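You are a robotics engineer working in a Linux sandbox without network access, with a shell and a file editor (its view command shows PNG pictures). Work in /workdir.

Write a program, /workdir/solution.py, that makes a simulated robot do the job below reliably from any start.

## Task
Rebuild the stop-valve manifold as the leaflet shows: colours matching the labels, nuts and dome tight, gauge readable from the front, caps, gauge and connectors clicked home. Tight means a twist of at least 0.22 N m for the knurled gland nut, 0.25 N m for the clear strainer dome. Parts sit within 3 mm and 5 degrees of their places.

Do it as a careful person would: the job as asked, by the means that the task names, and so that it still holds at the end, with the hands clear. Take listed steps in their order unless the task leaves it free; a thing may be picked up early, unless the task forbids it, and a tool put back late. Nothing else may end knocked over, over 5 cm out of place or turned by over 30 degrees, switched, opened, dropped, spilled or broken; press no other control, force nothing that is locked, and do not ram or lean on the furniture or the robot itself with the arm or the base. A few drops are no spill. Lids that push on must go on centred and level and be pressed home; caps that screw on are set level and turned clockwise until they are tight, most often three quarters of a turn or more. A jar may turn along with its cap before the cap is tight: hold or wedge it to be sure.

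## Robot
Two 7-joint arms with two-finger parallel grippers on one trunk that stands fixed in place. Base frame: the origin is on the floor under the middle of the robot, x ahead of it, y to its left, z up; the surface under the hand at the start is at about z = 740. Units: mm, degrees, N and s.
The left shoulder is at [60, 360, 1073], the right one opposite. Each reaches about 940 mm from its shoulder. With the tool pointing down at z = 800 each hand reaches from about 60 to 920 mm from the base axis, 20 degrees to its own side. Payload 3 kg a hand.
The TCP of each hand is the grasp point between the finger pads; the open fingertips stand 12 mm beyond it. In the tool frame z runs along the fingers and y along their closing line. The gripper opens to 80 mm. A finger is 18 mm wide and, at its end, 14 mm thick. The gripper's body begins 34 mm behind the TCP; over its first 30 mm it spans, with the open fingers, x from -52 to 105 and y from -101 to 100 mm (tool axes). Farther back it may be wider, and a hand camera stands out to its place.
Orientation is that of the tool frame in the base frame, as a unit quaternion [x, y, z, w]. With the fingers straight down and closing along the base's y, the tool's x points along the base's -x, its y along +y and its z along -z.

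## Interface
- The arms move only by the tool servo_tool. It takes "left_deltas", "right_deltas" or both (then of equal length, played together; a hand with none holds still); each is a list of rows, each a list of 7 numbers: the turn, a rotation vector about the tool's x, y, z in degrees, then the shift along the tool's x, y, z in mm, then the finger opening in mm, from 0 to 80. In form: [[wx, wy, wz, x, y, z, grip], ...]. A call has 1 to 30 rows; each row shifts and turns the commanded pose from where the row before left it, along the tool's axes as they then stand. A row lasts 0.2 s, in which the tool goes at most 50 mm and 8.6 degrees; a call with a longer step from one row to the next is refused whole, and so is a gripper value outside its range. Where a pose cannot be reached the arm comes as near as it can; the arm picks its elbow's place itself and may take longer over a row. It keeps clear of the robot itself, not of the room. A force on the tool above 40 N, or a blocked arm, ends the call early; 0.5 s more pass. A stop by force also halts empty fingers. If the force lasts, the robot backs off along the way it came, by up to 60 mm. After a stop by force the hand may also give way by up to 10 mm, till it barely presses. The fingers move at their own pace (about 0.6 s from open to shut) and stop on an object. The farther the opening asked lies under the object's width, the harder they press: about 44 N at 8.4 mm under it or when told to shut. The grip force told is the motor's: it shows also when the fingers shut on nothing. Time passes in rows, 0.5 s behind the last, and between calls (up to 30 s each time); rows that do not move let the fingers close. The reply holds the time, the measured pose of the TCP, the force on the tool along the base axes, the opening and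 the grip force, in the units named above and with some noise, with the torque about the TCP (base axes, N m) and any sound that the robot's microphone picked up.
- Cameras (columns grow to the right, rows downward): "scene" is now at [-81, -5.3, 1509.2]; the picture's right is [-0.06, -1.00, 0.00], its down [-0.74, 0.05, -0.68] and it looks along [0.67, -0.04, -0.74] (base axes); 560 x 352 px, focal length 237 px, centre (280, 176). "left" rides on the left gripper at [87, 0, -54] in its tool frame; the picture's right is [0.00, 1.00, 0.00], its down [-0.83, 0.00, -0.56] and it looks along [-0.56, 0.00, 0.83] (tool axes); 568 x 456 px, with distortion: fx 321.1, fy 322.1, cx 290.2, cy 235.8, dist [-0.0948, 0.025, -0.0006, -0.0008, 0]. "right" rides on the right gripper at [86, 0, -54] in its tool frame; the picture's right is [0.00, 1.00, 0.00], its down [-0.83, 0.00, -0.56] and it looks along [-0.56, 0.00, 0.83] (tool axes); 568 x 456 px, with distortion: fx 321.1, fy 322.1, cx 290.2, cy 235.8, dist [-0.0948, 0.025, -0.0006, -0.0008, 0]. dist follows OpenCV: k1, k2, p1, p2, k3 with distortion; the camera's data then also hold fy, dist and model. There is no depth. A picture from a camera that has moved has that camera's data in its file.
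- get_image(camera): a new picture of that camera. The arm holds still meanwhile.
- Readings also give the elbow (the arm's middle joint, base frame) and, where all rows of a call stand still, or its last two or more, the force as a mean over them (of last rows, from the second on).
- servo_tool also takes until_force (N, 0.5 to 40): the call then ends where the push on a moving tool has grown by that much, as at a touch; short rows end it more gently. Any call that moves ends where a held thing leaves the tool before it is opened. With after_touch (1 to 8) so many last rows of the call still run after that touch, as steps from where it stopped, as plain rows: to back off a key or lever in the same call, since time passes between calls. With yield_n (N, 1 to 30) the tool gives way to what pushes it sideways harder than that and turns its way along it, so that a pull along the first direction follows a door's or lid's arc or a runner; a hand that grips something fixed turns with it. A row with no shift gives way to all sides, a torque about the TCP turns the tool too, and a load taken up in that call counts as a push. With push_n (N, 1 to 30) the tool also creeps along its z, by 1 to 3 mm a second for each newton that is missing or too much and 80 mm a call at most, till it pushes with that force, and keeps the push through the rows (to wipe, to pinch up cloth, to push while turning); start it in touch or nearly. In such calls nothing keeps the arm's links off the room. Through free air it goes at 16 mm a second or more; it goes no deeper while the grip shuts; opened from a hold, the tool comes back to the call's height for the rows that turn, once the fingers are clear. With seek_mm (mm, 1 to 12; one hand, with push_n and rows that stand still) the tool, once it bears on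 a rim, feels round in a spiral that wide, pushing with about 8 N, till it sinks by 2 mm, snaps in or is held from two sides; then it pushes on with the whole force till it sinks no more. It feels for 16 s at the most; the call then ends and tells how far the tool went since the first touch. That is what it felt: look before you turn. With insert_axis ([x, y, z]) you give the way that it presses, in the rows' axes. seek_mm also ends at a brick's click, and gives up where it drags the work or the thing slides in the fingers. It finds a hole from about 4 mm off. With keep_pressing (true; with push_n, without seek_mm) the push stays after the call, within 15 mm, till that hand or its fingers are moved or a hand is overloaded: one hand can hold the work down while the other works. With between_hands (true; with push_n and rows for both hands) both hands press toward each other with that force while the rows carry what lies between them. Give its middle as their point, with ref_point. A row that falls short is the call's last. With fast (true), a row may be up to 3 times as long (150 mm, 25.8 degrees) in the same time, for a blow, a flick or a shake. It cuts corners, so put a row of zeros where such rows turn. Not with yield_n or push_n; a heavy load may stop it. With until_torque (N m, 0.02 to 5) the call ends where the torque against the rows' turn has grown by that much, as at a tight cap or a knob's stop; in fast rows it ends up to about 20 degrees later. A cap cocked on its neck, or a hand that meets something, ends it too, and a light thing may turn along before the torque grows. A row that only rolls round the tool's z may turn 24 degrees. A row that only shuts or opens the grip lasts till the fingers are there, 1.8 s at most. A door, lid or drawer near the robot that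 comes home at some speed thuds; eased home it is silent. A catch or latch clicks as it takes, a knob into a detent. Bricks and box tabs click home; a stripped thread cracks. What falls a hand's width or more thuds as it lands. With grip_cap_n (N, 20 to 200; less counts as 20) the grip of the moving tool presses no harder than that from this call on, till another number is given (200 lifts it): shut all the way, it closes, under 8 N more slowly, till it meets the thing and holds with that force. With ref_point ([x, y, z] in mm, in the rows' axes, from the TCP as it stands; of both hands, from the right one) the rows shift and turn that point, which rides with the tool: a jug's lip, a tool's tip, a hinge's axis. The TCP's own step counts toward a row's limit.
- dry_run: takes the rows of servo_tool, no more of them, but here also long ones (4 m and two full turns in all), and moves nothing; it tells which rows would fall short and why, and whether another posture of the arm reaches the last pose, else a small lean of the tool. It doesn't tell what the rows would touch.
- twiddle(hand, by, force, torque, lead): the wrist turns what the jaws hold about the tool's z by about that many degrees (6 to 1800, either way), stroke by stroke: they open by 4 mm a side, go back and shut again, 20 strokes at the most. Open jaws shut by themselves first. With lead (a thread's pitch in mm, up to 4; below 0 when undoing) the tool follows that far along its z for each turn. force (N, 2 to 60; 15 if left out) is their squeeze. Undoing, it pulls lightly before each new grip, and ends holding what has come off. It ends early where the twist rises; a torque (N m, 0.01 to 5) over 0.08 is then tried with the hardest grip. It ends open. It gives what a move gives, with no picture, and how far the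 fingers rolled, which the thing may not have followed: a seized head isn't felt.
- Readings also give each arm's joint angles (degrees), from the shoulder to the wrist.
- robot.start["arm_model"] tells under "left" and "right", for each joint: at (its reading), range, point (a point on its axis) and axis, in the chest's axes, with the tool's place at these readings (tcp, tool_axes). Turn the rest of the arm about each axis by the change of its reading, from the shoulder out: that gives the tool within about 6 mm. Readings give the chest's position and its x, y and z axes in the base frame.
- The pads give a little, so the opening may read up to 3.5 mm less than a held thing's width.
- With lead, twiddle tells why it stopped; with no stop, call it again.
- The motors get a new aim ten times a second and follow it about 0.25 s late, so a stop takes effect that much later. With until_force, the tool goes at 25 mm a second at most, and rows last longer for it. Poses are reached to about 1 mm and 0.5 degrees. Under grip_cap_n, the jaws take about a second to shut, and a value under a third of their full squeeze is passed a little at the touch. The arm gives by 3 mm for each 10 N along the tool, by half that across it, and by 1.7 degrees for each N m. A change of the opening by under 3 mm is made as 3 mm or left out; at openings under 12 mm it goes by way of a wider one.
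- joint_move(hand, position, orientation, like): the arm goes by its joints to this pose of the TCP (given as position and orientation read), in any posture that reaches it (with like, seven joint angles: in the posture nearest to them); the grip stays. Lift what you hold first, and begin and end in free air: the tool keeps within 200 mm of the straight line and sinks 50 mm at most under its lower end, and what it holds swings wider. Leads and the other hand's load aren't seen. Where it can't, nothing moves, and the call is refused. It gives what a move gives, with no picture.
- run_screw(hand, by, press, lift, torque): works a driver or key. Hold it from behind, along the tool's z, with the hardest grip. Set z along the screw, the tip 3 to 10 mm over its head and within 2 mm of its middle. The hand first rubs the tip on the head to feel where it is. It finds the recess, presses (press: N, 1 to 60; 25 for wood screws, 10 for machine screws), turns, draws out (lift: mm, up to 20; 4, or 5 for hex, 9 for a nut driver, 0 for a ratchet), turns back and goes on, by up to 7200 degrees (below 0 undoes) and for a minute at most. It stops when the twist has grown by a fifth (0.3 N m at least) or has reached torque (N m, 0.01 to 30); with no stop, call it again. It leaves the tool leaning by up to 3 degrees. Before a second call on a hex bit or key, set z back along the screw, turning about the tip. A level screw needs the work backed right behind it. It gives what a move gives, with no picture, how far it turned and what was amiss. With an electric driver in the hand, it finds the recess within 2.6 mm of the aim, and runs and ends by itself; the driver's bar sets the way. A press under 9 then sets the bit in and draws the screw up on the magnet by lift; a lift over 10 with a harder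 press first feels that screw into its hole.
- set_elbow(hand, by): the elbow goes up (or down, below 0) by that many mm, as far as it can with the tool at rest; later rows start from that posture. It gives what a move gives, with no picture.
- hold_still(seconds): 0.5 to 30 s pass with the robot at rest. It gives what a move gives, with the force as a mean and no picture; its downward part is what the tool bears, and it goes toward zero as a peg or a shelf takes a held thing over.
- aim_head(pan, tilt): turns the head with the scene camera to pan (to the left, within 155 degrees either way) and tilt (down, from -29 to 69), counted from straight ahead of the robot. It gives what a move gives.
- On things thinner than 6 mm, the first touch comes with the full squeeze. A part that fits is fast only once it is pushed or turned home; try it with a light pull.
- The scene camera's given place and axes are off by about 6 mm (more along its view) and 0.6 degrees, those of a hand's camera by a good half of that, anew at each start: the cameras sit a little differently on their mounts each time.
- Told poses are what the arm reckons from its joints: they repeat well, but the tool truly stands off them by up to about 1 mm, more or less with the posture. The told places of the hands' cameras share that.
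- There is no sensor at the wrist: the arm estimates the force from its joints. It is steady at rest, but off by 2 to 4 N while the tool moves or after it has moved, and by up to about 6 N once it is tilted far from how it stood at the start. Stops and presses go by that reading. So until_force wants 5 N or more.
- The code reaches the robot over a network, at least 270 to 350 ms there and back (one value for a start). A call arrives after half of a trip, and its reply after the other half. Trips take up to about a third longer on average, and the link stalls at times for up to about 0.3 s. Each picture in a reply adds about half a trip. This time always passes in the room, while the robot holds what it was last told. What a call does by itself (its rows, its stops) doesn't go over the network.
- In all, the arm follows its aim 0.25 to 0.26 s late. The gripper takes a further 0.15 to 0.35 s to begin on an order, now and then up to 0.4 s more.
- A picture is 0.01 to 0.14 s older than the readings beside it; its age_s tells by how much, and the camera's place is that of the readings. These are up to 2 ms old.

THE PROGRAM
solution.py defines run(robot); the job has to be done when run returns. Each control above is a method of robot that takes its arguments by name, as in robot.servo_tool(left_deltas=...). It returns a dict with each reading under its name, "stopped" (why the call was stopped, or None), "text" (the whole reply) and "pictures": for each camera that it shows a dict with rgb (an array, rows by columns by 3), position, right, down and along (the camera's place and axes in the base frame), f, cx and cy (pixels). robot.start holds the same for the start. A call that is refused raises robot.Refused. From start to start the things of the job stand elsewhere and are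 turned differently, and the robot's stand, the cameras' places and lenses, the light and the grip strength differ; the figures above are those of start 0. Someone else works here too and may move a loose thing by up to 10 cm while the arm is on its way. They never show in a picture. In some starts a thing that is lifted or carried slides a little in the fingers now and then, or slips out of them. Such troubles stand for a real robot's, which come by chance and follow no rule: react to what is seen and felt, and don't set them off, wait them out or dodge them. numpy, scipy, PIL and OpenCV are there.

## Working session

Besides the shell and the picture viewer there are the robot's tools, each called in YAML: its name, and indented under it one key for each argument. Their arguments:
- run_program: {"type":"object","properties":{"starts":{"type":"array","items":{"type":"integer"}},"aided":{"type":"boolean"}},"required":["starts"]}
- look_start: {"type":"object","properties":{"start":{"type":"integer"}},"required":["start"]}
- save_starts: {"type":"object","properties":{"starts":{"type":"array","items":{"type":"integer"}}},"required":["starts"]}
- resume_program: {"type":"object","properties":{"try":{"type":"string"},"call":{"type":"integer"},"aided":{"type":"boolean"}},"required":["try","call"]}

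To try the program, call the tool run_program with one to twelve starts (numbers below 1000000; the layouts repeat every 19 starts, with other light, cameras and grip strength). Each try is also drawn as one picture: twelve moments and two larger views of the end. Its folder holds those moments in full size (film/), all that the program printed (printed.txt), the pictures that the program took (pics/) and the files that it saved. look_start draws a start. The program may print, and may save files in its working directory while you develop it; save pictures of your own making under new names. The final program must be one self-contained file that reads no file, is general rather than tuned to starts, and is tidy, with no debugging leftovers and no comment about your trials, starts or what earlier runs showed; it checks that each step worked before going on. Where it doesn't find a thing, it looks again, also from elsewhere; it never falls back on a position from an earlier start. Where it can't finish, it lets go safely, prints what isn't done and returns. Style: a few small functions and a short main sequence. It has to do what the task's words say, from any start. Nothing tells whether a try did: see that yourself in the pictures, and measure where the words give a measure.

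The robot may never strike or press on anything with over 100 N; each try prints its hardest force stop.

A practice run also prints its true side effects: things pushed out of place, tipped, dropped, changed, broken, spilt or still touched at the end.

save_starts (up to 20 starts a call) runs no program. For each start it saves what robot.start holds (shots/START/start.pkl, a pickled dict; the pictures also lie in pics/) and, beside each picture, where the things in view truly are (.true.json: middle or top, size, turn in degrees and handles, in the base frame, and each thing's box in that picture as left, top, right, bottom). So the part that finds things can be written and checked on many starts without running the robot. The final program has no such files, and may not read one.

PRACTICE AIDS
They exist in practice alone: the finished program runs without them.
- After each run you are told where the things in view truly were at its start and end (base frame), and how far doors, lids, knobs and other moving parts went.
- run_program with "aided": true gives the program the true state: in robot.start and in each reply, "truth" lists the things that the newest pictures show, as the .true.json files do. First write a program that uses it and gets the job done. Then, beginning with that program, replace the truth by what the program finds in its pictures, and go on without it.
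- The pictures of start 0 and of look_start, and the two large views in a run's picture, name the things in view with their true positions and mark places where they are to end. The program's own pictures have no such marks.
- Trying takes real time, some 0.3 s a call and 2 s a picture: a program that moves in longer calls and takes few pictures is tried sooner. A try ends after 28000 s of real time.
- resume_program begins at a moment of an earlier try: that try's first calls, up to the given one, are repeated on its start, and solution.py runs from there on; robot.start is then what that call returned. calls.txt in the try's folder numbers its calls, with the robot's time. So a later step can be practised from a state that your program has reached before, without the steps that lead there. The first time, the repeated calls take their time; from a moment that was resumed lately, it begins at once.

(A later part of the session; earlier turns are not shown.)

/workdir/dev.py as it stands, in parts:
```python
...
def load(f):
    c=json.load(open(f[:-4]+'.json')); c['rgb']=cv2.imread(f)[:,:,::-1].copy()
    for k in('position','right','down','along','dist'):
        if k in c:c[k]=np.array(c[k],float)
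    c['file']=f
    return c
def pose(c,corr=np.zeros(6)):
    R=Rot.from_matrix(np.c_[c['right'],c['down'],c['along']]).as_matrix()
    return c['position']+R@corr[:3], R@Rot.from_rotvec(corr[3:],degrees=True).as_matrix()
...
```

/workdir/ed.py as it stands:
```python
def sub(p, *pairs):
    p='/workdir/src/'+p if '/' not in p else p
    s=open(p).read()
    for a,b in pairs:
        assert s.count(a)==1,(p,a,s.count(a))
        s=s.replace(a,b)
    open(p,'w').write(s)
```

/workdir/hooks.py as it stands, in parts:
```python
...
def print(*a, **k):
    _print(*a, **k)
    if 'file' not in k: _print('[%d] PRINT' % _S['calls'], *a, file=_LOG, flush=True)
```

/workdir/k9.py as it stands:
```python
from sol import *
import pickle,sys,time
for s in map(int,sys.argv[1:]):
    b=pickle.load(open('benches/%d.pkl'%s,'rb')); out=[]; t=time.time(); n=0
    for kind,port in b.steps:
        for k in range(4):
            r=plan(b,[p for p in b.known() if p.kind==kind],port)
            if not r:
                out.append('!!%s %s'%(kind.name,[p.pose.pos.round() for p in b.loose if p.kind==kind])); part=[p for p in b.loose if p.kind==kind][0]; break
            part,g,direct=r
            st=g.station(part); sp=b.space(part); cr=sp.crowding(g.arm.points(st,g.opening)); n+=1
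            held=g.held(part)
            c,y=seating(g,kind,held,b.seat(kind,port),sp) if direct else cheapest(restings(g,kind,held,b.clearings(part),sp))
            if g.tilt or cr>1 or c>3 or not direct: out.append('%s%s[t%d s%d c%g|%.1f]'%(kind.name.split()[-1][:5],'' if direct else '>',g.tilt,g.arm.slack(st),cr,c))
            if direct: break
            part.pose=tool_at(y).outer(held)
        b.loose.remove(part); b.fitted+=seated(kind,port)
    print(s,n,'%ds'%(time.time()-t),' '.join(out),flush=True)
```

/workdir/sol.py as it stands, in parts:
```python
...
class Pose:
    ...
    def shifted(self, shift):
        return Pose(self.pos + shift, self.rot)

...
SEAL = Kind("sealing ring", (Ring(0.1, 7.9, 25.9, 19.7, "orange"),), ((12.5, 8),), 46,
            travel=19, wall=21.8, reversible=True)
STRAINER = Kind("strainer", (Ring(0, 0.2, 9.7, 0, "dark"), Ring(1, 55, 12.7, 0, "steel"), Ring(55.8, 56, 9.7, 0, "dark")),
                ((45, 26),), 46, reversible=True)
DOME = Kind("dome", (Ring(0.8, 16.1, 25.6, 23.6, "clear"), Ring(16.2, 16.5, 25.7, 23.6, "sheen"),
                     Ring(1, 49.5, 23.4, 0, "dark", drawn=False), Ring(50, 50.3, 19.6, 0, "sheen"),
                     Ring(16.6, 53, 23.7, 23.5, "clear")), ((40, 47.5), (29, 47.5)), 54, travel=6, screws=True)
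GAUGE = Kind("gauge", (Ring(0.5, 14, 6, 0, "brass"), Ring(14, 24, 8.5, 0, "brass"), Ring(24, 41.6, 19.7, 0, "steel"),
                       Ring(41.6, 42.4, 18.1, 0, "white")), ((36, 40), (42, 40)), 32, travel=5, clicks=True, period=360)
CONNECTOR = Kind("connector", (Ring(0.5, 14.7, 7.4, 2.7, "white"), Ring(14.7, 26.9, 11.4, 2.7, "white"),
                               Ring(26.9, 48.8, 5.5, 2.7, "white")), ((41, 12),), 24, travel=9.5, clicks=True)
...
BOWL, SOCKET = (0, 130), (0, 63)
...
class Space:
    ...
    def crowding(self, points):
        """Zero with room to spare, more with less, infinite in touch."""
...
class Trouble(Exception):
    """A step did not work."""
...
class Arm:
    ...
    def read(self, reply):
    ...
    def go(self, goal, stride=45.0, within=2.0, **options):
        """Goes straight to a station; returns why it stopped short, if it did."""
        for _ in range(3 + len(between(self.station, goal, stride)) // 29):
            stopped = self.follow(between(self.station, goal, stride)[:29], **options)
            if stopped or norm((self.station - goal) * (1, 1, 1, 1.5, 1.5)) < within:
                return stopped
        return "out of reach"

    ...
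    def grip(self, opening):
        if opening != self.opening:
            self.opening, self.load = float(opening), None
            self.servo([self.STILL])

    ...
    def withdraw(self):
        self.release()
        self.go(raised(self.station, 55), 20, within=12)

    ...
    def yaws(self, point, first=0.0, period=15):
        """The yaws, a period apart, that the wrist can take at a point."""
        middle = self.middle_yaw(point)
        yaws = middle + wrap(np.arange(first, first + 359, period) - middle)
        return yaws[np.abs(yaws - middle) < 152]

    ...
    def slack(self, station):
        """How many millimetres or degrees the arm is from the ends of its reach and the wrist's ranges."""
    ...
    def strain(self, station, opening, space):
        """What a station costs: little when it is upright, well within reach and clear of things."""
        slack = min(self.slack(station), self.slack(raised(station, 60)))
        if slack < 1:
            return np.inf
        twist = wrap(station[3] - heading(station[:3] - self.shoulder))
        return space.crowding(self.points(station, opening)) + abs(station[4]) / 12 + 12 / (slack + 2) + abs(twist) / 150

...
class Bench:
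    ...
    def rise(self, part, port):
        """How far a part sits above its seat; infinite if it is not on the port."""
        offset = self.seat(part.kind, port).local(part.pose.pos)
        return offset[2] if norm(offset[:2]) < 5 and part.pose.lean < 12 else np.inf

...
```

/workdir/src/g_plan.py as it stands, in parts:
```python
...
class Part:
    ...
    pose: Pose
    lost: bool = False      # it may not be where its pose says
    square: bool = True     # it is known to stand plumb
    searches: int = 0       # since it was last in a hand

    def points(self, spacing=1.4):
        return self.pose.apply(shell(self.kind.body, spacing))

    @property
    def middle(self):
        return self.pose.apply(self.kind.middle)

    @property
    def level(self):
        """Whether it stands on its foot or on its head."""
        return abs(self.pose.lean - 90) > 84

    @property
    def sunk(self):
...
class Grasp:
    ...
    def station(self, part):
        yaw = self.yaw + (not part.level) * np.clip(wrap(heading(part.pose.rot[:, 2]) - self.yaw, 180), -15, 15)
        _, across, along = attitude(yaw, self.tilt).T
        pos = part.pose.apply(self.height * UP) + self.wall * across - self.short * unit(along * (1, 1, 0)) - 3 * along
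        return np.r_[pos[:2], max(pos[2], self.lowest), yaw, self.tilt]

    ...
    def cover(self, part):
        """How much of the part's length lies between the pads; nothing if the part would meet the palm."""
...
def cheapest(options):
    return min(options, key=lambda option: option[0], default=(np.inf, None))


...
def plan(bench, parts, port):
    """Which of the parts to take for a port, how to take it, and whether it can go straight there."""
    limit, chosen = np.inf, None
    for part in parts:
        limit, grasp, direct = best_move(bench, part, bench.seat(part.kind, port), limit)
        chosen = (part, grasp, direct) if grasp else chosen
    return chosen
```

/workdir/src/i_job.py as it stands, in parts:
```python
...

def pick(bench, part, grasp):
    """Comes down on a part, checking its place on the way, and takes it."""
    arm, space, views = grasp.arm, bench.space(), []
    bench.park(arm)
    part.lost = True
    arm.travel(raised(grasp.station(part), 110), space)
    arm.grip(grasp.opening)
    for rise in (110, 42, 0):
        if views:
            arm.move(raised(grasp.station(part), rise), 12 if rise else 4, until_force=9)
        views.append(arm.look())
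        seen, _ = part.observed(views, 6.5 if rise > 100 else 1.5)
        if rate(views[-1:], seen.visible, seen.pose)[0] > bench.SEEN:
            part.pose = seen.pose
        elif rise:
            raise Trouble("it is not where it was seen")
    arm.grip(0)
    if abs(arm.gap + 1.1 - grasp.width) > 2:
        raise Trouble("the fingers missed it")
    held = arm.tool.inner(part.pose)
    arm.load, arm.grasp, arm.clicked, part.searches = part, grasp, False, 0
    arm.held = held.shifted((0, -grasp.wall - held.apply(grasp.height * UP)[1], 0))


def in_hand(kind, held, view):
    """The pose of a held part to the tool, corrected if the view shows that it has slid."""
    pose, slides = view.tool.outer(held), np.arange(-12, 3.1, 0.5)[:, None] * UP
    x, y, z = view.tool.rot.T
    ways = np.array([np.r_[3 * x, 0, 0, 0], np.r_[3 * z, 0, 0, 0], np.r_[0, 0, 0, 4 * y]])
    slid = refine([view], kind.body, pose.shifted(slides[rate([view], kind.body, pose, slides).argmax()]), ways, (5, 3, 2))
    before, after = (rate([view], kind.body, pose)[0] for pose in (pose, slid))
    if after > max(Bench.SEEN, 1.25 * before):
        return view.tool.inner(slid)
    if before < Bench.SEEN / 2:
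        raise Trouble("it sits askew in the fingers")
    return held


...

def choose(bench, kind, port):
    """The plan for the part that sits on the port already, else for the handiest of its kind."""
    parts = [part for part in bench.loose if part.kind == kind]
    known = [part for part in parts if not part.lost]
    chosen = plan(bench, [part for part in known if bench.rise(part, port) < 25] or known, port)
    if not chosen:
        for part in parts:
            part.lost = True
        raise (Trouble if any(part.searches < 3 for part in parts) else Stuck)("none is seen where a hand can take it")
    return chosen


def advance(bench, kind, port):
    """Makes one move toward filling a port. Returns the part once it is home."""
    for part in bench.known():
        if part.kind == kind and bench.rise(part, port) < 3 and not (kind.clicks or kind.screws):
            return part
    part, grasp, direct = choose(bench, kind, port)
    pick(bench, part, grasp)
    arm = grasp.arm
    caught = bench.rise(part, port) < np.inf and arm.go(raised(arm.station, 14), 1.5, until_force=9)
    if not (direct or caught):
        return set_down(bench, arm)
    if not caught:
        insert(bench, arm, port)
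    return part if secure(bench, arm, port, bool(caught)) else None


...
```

View /workdir/pics/m1.png

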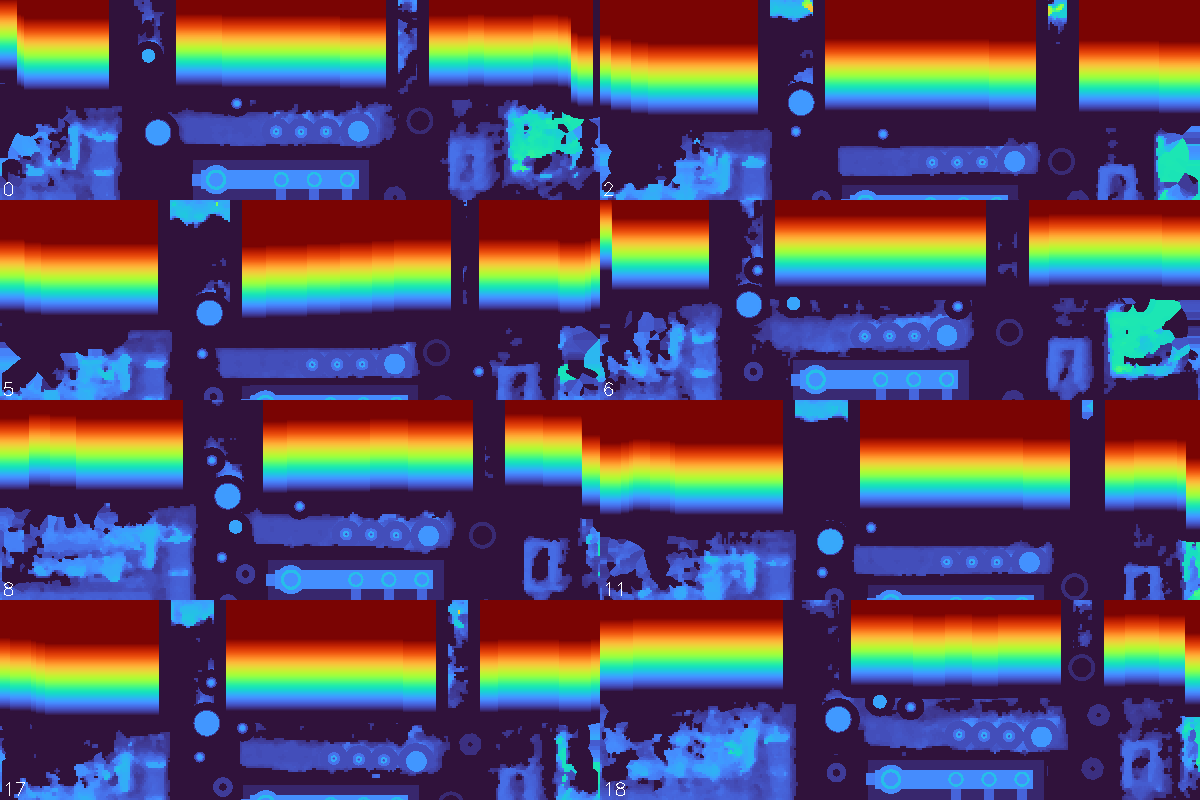

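```bash
cd /workdir && python3 - <<'X'
from ed import sub
sub('i_job.py',('''def pick(bench, part, grasp):
    """Comes down on a part, checking its place on the way, and takes it."""
''','''def approach(bench, part, grasp):
    """Comes down on a part, checking its place on the way."""
'''),('''            raise Trouble("it is not where it was seen")
    arm.grip(0)
''','''            raise Trouble("it is not where it was seen")


def pick(bench, part, grasp):
    arm = grasp.arm
    approach(bench, part, grasp)
    arm.grip(0)
'''),
('''def in_hand(kind, held, view):''','''def rake(bench, part, hook, end):
    """Draws the ring out of a corner, with the shut fingertips in its hole."""
    approach(bench, part, hook)
    start = hook.arm.station
    hook.arm.go(end.station(part), 4, until_force=10)
    part.pose, part.lost = part.pose.shifted(0.85 * (hook.arm.station - start)[:3]), False
    hook.arm.withdraw()


def in_hand(kind, held, view):'''),
('''def choose(bench, kind, port):
    """The plan for the part that sits on the port already, else for the handiest of its kind."""
    parts = [part for part in bench.loose if part.kind == kind]
    known = [part for part in parts if not part.lost]
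    chosen = plan(bench, [part for part in known if bench.rise(part, port) < 25] or known, port)
    if not chosen:
        for part in parts:
            part.lost = True
        raise (Trouble if any(part.searches < 3 for part in parts) else Stuck)("none is seen where a hand can take it")
    return chosen
''','''def make_reachable(bench, parts):
    """Deals with parts that no hand can take: a ring is raked out, all else is looked for again."""
    for part in parts:
        hooks = raking(bench, part) if part.kind.wall and not part.lost else None
        if hooks:
            return rake(bench, part, *hooks)
        part.lost = True
    raise (Trouble if any(part.searches < 3 for part in parts) else Stuck)("none is seen where a hand can take it")
'''),
('''    for part in bench.known():
        if part.kind == kind and bench.rise(part, port) < 3 and not (kind.clicks or kind.screws):
            return part
    part, grasp, direct = choose(bench, kind, port)
''','''    known = [part for part in bench.known() if part.kind == kind]
    placed = [part for part in known if bench.rise(part, port) < 25]
    if placed and bench.rise(placed[0], port) < 3 and not (kind.clicks or kind.screws):
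        return placed[0]
    chosen = plan(bench, placed or known, port)
    if not chosen:
        return make_reachable(bench, [part for part in bench.loose if part.kind == kind])
    part, grasp, direct = chosen
'''),
("caught = bench.rise(part, port) < np.inf and arm.go","caught = part in placed and arm.go"))
s=open('src/g_plan.py').read()
s+='''


def raking(bench, part):
    """The cheapest way to hook the shut, slanting fingers into the ring and draw it back: start and end, or None."""
    space, options = bench.space(part), []
    for arm, length in itertools.product(bench.arms, (35, 50, 70)):
        for yaw in arm.yaws(part.middle):
            hooks = [Grasp(arm, yaw, -45, 15.2, -Grasp.PLAY, short=short) for short in (4, length / 2, length)]
            cost = sum(arm.strain(hook.station(part), 0, space) for hook in hooks)
            options += [(cost - length / 10, hooks[::2])] * (cost < np.inf)
    return cheapest(options)[1]'''
s=s.replace('''    @property
    def opening(self):
        return self.width + 11''','''    PLAY = 11

    @property
    def opening(self):
        return self.width + self.PLAY''')
open('src/g_plan.py','w').write(s)
X
sed -i 's/options += \[(cost - length \/ 10, hooks\[::2\])\] \* (cost < np.inf)/options += [(cost - length \/ 10, hooks[::2])] if cost < np.inf else []/' src/g_plan.py
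python3 build.py; cat > t38.py <<'X'
from data import *; from sol import *
b=pickle.load(open('benches/18.pkl','rb')); p=[q for q in b.loose if q.kind==SEAL][0]
b.loose=[q for q in b.loose if q.kind in (SEAL,STRAINER,DOME,GAUGE,CONNECTOR)]
for k in range(3):
    r=plan(b,[p],BOWL); print(p.pose.pos,r and (r[1].arm.hand,r[1].yaw,r[1].tilt,r[1].wall,r[1].cover(p),r[2],b.space(p).crowding(r[1].arm.points(r[1].station(p),19))))
    if r: break
    h,e=raking(b,p); print(h.arm.hand,h.yaw,e.short,[b.space(p).crowding(h.arm.points(g.station(p),0)) for g in (h,e)],h.arm.slack(h.station(p)))
    p.pose=p.pose.shifted(.85*(e.station(p)-h.station(p))[:3])
X
python3 t38.py; (python3 k9.py 0 2 6 8 17 18 1 3 4 > k9a.txt &) ; python3 k9.py 5 7 9 10 11 12 13 14 15 16; sleep 20; cat k9a.txt
```

```text
[ 924.75159523 -363.58904998  740.83533002] None
5 20 19s nut>[t0 s36 c0.5|0.4] conne[t5 s49 c0.5|1.5] conne[t0 s50 c1.5|1.0]
7 19 16s cartr[t10 s23 c0|1.4] nut[t0 s41 c4|0.8]
9 20 18s strai>[t-30 s4 c4|2.7] gauge[t0 s46 c4|0.7] conne[t0 s39 c1.5|1.0]
10 21 20s cartr[t5 s6 c0.5|0.8] cartr[t-25 s7 c0.5|2.4] cartr[t15 s7 c0|2.2] nut>[t0 s44 c0.5|0.5] dome>[t5 s12 c0|1.0] gauge[t0 s41 c1.5|1.5] conne[t0 s52 c1.5|1.0]
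11 19 18s cartr[t5 s14 c0|2.2] cartr[t15 s16 c0|2.2] gauge[t0 s40 c1.5|1.5] conne[t0 s47 c1.5|1.1]
12 19 17s strai[t5 s3 c1.5|0.8] gauge[t0 s48 c1.5|1.3] conne[t0 s51 c1.5|1.8] conne[t0 s39 c1.5|1.0]
13 20 19s nut>[t0 s38 c0|0.5] gauge[t0 s46 c1.5|1.3] conne[t0 s49 c4|0.9]
14 20 20s cartr[t10 s14 c0|1.5] nut>[t0 s36 c0.5|0.5] conne[t0 s49 c1.5|1.9] conne[t0 s47 c1.5|1.0]
15 21 20s cartr[t20 s10 c0|2.3] nut>[t0 s39 c0|0.5] dome>[t10 s16 c0|1.9] gauge[t0 s50 c1.5|1.3] conne[t0 s36 c1.5|1.3] conne[t-5 s16 c0.5|1.9] conne[t0 s21 c1.5|1.0]
16 19 14s cartr[t10 s14 c0.5|1.3] nut[t0 s34 c1.5|1.8] gauge[t0 s18 c1.5|1.1] conne[t0 s51 c1.5|1.6]
0 21 19s cartr[t10 s9 c0|1.2] ring>[t0 s40 c0|0.4] strai>[t35 s4 c26.9393|3.8] gauge[t0 s25 c1.5|1.8] conne[t-10 s15 c0.5|1.9]
2 20 19s cartr[t5 s16 c0.5|2.2] cartr[t5 s40 c0|2.7] dome>[t15 s24 c1.5|2.4] gauge[t0 s44 c4|1.2]
6 20 19s cartr[t-25 s11 c4|2.8] cartr[t10 s10 c0.5|1.4] nut[t0 s39 c1.5|2.1] ring>[t0 s47 c0|0.4] strai[t5 s12 c0|0.8] gauge[t0 s27 c4|1.7] conne[t-5 s15 c1.5|1.7] conne[t0 s4 c4|0.8]
8 22 21s cartr>[t40 s3 c15.1188|4.2] cartr[t-25 s8 c0|2.3] nut>[t0 s42 c0.5|0.5] dome>[t15 s12 c0|2.4] gauge[t0 s40 c1.5|1.5] conne[t0 s40 c1.5|1.8] conne[t0 s53 c1.5|1.0]
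17 19 18s !!blue cartridge [array([895., 178., 739.])] cartr[t5 s33 c0|1.2] nut>[t0 s39 c0|0.4] gauge[t0 s44 c1.5|1.4] conne[t0 s49 c1.5|1.9] conne[t0 s34 c1.5|1.0]
18 19 19s cartr[t20 s7 c0.5|2.5] nut>[t0 s43 c0.5|0.5] !!sealing ring [array([ 925., -364.,  741.])] strai[t20 s4 c0.5|2.5] gauge[t0 s50 c1.5|0.8] conne[t0 s33 c1.5|1.8] conne[t0 s52 c4|0.8]
1 21 21s cartr[t5 s28 c0|2.6] cartr[t-25 s9 c0.5|2.3] nut>[t0 s45 c0.5|0.5] dome>[t15 s7 c0.5|2.3] gauge[t0 s52 c4|1.3] conne[t5 s20 c0.5|1.4] conne[t0 s44 c4|0.3]
3 20 18s nut>[t0 s46 c0.5|0.5] cap[t0 s32 c1.5|1.8] gauge[t10 s30 c1.5|2.9] conne[t10 s24 c1.5|1.6] conne[t10 s9 c1.5|1.6] conne[t20 s8 c1.5|4.6]
4 20 18s cartr[t5 s33 c0.5|1.2] nut>[t0 s37 c0.5|0.5] cap[t0 s31 c1.5|1.8] gauge[t-5 s40 c1.5|1.8] conne[t0 s51 c1.5|1.9] conne[t0 s49 c4|0.9]Traceback (most recent call last):
  File "/workdir/t38.py", line 7, in <module>
    h,e=raking(b,p); print(h.arm.hand,h.yaw,e.short,[b.space(p).crowding(h.arm.points(g.station(p),0)) for g in (h,e)],h.arm.slack(h.station(p)))
    ^^^
TypeError: cannot unpack non-iterable NoneType object
```

```bash
cd /workdir && ls && wc -l src/*.py && cat dev.sh exp.sh lg.sh && cat src/a_head.py src/b_view.py
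```

```text
__pycache__
a.txt
b.txt
ba.py
benches
build.py
c1.py
c2.py
c3.py
c4.py
c5.py
cols.pkl
crop.py
data.py
deta.pkl
detb.pkl
dev.py
dev.sh
e1.py
e2.py
e3.py
e4.py
e5.py
e6.py
e7.py
e8.py
ed.py
exp.sh
exphead.py
fitdims.py
gal.py
h1.py
harness.py
hooks.py
k1.py
k10.py
k11.py
k12.py
k2.py
k3.py
k4.py
k5.py
k6.py
k7.py
k8.py
k8a.txt
k8b.txt
k9.py
k9a.txt
lg.sh
lib.py
m1.py
m2.py
m3.py
m4.py
means.pkl
mock.py
mont.py
mounts.pkl
mounts2.pkl
pics
runs
shades.pkl
shots
sol.py
solution.py
src
src_v1
st.py
st2.py
start0
t1.py
t2.py
t3.py
t30.py
t31.py
t32.py
t33.py
t34.py
t35.py
t36.py
t37.py
t38.py
t4.py
t5.py
t6.py
tab.py
truths.pkl
v1.py
v2.py
   99 src/a_head.py
  162 src/b_view.py
  183 src/c_shapes.py
  102 src/d_match.py
   50 src/d_search.py
  114 src/e_room.py
  204 src/f_arm.py
  192 src/g_plan.py
  160 src/h_bench.py
  280 src/i_job.py
 1546 total
#!/bin/bash
cd /workdir; python3 build.py; python3 - <<'X'
h=open('harness.py').read().replace("exec(open('/workdir/hooks.py').read())\n",open('hooks.py').read())
open('solution.py','w').write(open('sol.py').read()+h)
X
python3 -m py_compile solution.py && echo built
#!/bin/bash
# exp.sh file.py : solution.py = sol.py + experiment
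cd /workdir; python3 build.py; cat sol.py exphead.py $1 > solution.py; python3 -m py_compile solution.py && echo built
#!/bin/bash
# lg.sh folder from to : compact log
sed -n "/$2/,/${3:-zzzz}/p" /workdir/runs/$1/log.txt | grep -v "stroke [0-9]* \[.*\] $\|until_torque\|TOUCH$" | sed -e 's/  */ /g' -e 's/; the commanded.*//' -e 's/it sank and bears.*/OK/' -e 's/stopped in row [0-9]* ([a-z]* hand)//' -e 's/the [a-z]* tool went since the first touch/went/' -e "s/servo_tool //" -e 's/clicked //' | cut -c1-${W:-175}
"""Rebuilds the stop-valve manifold: finds the parts with the hand cameras and fits them in the leaflet's order."""
import itertools
from dataclasses import dataclass, field, replace
from functools import cache, cached_property, lru_cache

import cv2
import numpy as np
from numpy.linalg import norm
from scipy import ndimage
from scipy.optimize import least_squares
from scipy.spatial.transform import Rotation

TABLE = 740.0
UP = np.array([0.0, 0.0, 1.0])
MOUNT_PLACE = np.array([86.8, 0.0, -53.6])
MOUNT_TURN = Rotation.from_euler("xyz", [-34.27, 0, 90], degrees=True).as_matrix()
AREA = (260, 1100, -600, 600)
CELL = 2.0


def unit(v):
    return v / (norm(v, axis=-1, keepdims=True) + 1e-12)


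def turn(vector):
    """The matrix of a rotation vector in degrees."""
    return Rotation.from_rotvec(vector, degrees=True).as_matrix()


def heading(vector):
    return np.degrees(np.arctan2(vector[1], vector[0]))


def wrap(angle, period=360):
    return (angle + period / 2) % period - period / 2


def attitude(yaw, tilt):
    """The tool pointing down, tilted so that its camera sinks, then turned about the vertical."""
    (cy, ct), (sy, st) = np.cos(np.radians([yaw, tilt])), np.sin(np.radians([yaw, tilt]))
    return np.array([[-cy * ct, -sy, cy * st], [-sy * ct, cy, sy * st], [-st, 0, -ct]])


def sample(image, pixels):
    """Bilinear samples of an image at an array of pixel positions."""
    flat = pixels.reshape(-1, 2).astype(np.float32)
    flat = np.resize(flat, (-(-len(flat) // 512), 512, 2))
    values = cv2.remap(image, flat, None, cv2.INTER_LINEAR, borderMode=cv2.BORDER_REPLICATE)
    return values.reshape(-1, *image.shape[2:])[:pixels.size // 2].reshape(pixels.shape[:-1] + image.shape[2:])


def ground(area, cell, height):
    """The middles of a level grid's cells; rows run along x."""
    x, y = (np.arange(low + cell / 2, high, cell) for low, high in (area[:2], area[2:]))
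    return np.stack(np.broadcast_arrays(x[:, None], y, height), -1)


def box(low, high, spacing):
    """Points on the faces of a box."""
    axes = [np.linspace(a, b, int(np.ceil(abs(b - a) / spacing)) + 1) for a, b in zip(low, high)]
    points = np.stack(np.meshgrid(*axes), -1).reshape(-1, 3)
    return points[np.any((points == low) | (points == high), 1)]


@dataclass
class Pose:
    pos: np.ndarray
    rot: np.ndarray = field(default_factory=lambda: np.eye(3))

    @property
    def lean(self):
        return np.degrees(np.arccos(np.clip(self.rot[2, 2], -1, 1)))

    def apply(self, points):
        return self.pos + np.asarray(points, float) @ self.rot.T

    def local(self, points):
        return (points - self.pos) @ self.rot

    def outer(self, pose):
        """A pose given in this one's axes, in the base frame."""
        return Pose(self.apply(pose.pos), self.rot @ pose.rot)

    def inner(self, pose):
        """A pose given in the base frame, in this one's axes."""
        return Pose(self.local(pose.pos), self.rot.T @ pose.rot)

    def shifted(self, shift):
        return Pose(self.pos + shift, self.rot)

    def moved(self, step, pivot):
        """Turned by the rotation vector step[3:] about one of its own points, and shifted by step[:3]."""
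        rot = turn(step[3:]) @ self.rot
        return Pose(self.apply(pivot) + step[:3] - rot @ pivot, rot)

    def plumbed(self):
        """With its axis, which is nearly plumb, made wholly so."""
        return Pose(self.pos, turn(np.degrees(np.cross(self.rot[:, 2], UP * self.rot[2, 2]))) @ self.rot)


# ---------------------------------------------------------------- cameras

def tones_of(balanced):
    """Brightness and two colour differences of a picture that is balanced against white paper."""
    mix = np.float32([[0.25, 0.3, 0.15], [1, -1, 0], [0.4, 0.5, -0.9]])
    return cv2.GaussianBlur(cv2.transform(balanced, mix), (0, 0), 0.8)


def edges_of(tones, mask):
    """Edge strength, up to 1, along the doubled angle of the edge's normal."""
    across, down = (cv2.Sobel(tones, -1, *order, scale=1 / 8) for order in ((1, 0), (0, 1)))
    xx, yy, xy = (np.einsum("ijk,ijk->ij", a, b) for a, b in ((across, across), (down, down), (across, down)))
    gain = mask / (xx + yy + (0.004 + 0.025 * tones[..., 0]) ** 2)
    return cv2.merge([(xx - yy) * gain, 2 * xy * gain])


def shades_of(balanced):
    red, green, blue = cv2.split(cv2.GaussianBlur(balanced, (0, 0), 1.0) + 0.04)
    return np.log(cv2.merge([red / green, blue / green, (red + green + blue) / 3]))


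def likeness(shades, colour):
    """How much shades look like a colour, from 0 to 1."""
    means, spreads = np.float32(COLOURS[colour]).reshape(2, 3)
    return np.exp(np.square(shades - means) @ (-0.5 / spreads ** 2))


class View:
    """A hand camera's picture with the tool's pose; the mount (shift, turn) corrects the camera's seat."""

    def __init__(self, picture, tool, gap, mount, white, hidden=()):
        self.picture, self.rgb, self.tool, self.gap = picture, picture["rgb"], tool, gap
        self.white, self.hidden = white, hidden
        self.focal = np.array([picture["f"], picture["fy"]])
        self.centre = np.array([picture["cx"], picture["cy"]])
        self.dist = np.asarray(picture["dist"], float)
        self.seat(mount)

    def seat(self, mount):
        self.mount = mount
        self.pos = self.tool.apply(MOUNT_PLACE + mount[:3])
        self.rot = self.tool.rot @ MOUNT_TURN @ turn(mount[3:])

    def without(self, points):
        """The same view with what the points enclose masked out."""
        return View(self.picture, self.tool, self.gap, self.mount, self.white, [points])

    def project(self, points):
        local = (points - self.pos) @ self.rot
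        flat = np.clip(local[..., :2] / np.maximum(local[..., 2:], 1.0), -3, 3)
        square = np.sum(flat * flat, -1, keepdims=True)
        k1, k2, p1, p2, _ = self.dist
        gain = 1 + k1 * square + k2 * square ** 2 + 2 * (flat @ [p2, p1])[..., None]
        return (flat * gain + square * [p2, p1]) * self.focal + self.centre

    def faces(self, points):
        return unit(points - self.pos) @ self.rot[:, 2] > 0.6

    def bearings(self, pixels):
        """Unit rays through pixels, in the camera's axes."""
        flat = cv2.undistortPoints(((pixels - self.centre) / self.focal)[:, None], np.eye(3), self.dist)[:, 0]
        return unit(np.c_[flat, np.ones(len(flat))])

    @cached_property
    def tones(self):
        return tones_of(np.float32(self.rgb / self.white))

    @cached_property
    def edges(self):
        return edges_of(self.tones, self.mask)

    @cached_property
    def shades(self):
        return shades_of(np.float32(self.rgb / self.white))

    @cached_property
    def masked(self):
        return np.uint8(np.dstack([self.rgb * self.mask[..., None], 255 * self.mask]))

    @cached_property
    def mask(self):
        """Where the picture shows the room and not the fingers."""
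        mask = np.zeros(self.rgb.shape[:2], np.float32)
        mask[3:-3, 3:-3] = 1
        sections = [(11, 0, 14), (-6, 0, 15), (-6, 8, 15), (-23, 15, 27), (-24, 13, 28), (-36, 13, 28)]
        fingers = [self.tool.apply([(x, side * (self.gap / 2 + y), z) for z, *span in pair for y in span for x in (-10, 10)])
                   for side in (1, -1) for pair in zip(sections, sections[1:])]
        for points in (*fingers, *self.hidden):
            cv2.fillConvexPoly(mask, cv2.convexHull(self.project(points).astype(np.int32)), 0)
        return cv2.erode(mask, np.ones((5, 5)))


def match_views(views):
    """Feature matches between all pairs of views, as (view indices, view indices, rays, rays)."""
    sift = cv2.SIFT_create(1200, contrastThreshold=0.015, enable_precise_upscale=True)
    found = [sift.detectAndCompute(cv2.cvtColor(v.rgb, cv2.COLOR_RGB2GRAY), v.mask.astype(np.uint8))
             for v in views]
    rays = [v.bearings(np.array([p.pt for p in points])) for v, (points, _) in zip(views, found)]
    matches = []
    for i, j in itertools.combinations(range(len(views)), 2):
        good = [a for a, b in cv2.BFMatcher().knnMatch(found[i][1], found[j][1], k=2) if a.distance < 0.7 * b.distance]
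        matches += [(i, j, rays[i][m.queryIdx], rays[j][m.trainIdx]) for m in good[:80] if len(good) > 12]
    return [np.array(column) for column in zip(*matches)]


def pad_shift(views, mount):
    """The camera's shift on its mount, from the edges of the open finger pads in the mean picture."""
    view = views[0]
    grey = cv2.GaussianBlur(np.sqrt(np.mean([v.rgb for v in views], (0, 3)), dtype=np.float32), (0, 0), 0.7)
    lines = [((9, 49.3, -3.5), (9, 49.3, 8), (0, 1, 0)), ((6, 48.55, -5.5), (-7, 48.55, -5.5), (0, 1, 0)),
             ((-9, 48, -5.44), (-9, 43, -5.44), (0, 0, -1)), ((9, 43, 9.27), (9, 48, 9.27), (0, 0, 1))]
    lines = np.concatenate([lines, np.multiply(lines, [1, -1, 1])]) @ view.tool.rot.T
    ends = view.tool.pos + lines[:, :2]

    def pixels(shift):
        view.seat(np.r_[shift, mount[3:]])
        return view.project(np.linspace(ends[:, 0], ends[:, 1], 8))

    shift = np.zeros(3)
    for reach in (32, 14, 6, 3):
        spots = pixels(shift)
        normal = unit(spots[-1] - spots[0])[:, ::-1] * [1, -1]
        normal *= np.sign(np.sum(normal * (view.project(ends[:, 0] + lines[:, 2]) - spots[0]), 1, keepdims=True))
        steps = np.arange(-reach, reach + 0.1, 0.25)
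        profile = sample(grey, spots[:, :, None] + normal[:, None] * steps[:, None]).mean(0)
        rise = np.gradient(profile, axis=1)
        weight = np.maximum(rise - 0.6 * rise.max(1, keepdims=True), 1e-9)
        goal = spots + normal * (weight @ steps / weight.sum(1))[:, None]
        shift = least_squares(lambda s: np.sum((pixels(s) - goal) * normal, -1).ravel(), shift, loss="soft_l1").x
    return shift


def calibrate(views):
    """The mount of the camera that took the views: its turn from their parallax, its shift from the fingers."""
    first, second, rays, other_rays = match_views(views)

    def misses(mount):
        for view in views:
            view.seat(mount)
        pos, rot = np.array([v.pos for v in views]), np.array([v.rot for v in views])
        a, b = np.einsum("nij,nj->ni", rot[first], rays), np.einsum("nij,nj->ni", rot[second], other_rays)
        base = unit(pos[second] - pos[first])
        spread = np.hypot(norm(np.cross(base, a), axis=1), norm(np.cross(base, b), axis=1))
        return views[0].focal[0] * np.sum(np.cross(a, b) * base, 1) / spread

    mount = np.zeros(6)
    for scale in (2.0, 0.3):
        mount[:3] = pad_shift(views, mount)
        mount[3:] = least_squares(lambda t: misses(np.r_[mount[:3], t]), mount[3:], loss="cauchy", f_scale=scale).x
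    mount[:3] = pad_shift(views, mount)
    for view in views:
        view.seat(mount)
    return mount


def paper_white(views):
    """The colour of the bright, plain things in the views."""
    pixels = np.concatenate([view.rgb[::4, ::4][view.mask[::4, ::4] > 0] for view in views])
    low, high = np.percentile(pixels.min(1), [90, 98])
    return pixels[(pixels.min(1) >= low) & (pixels.min(1) <= high)].mean(0)
```

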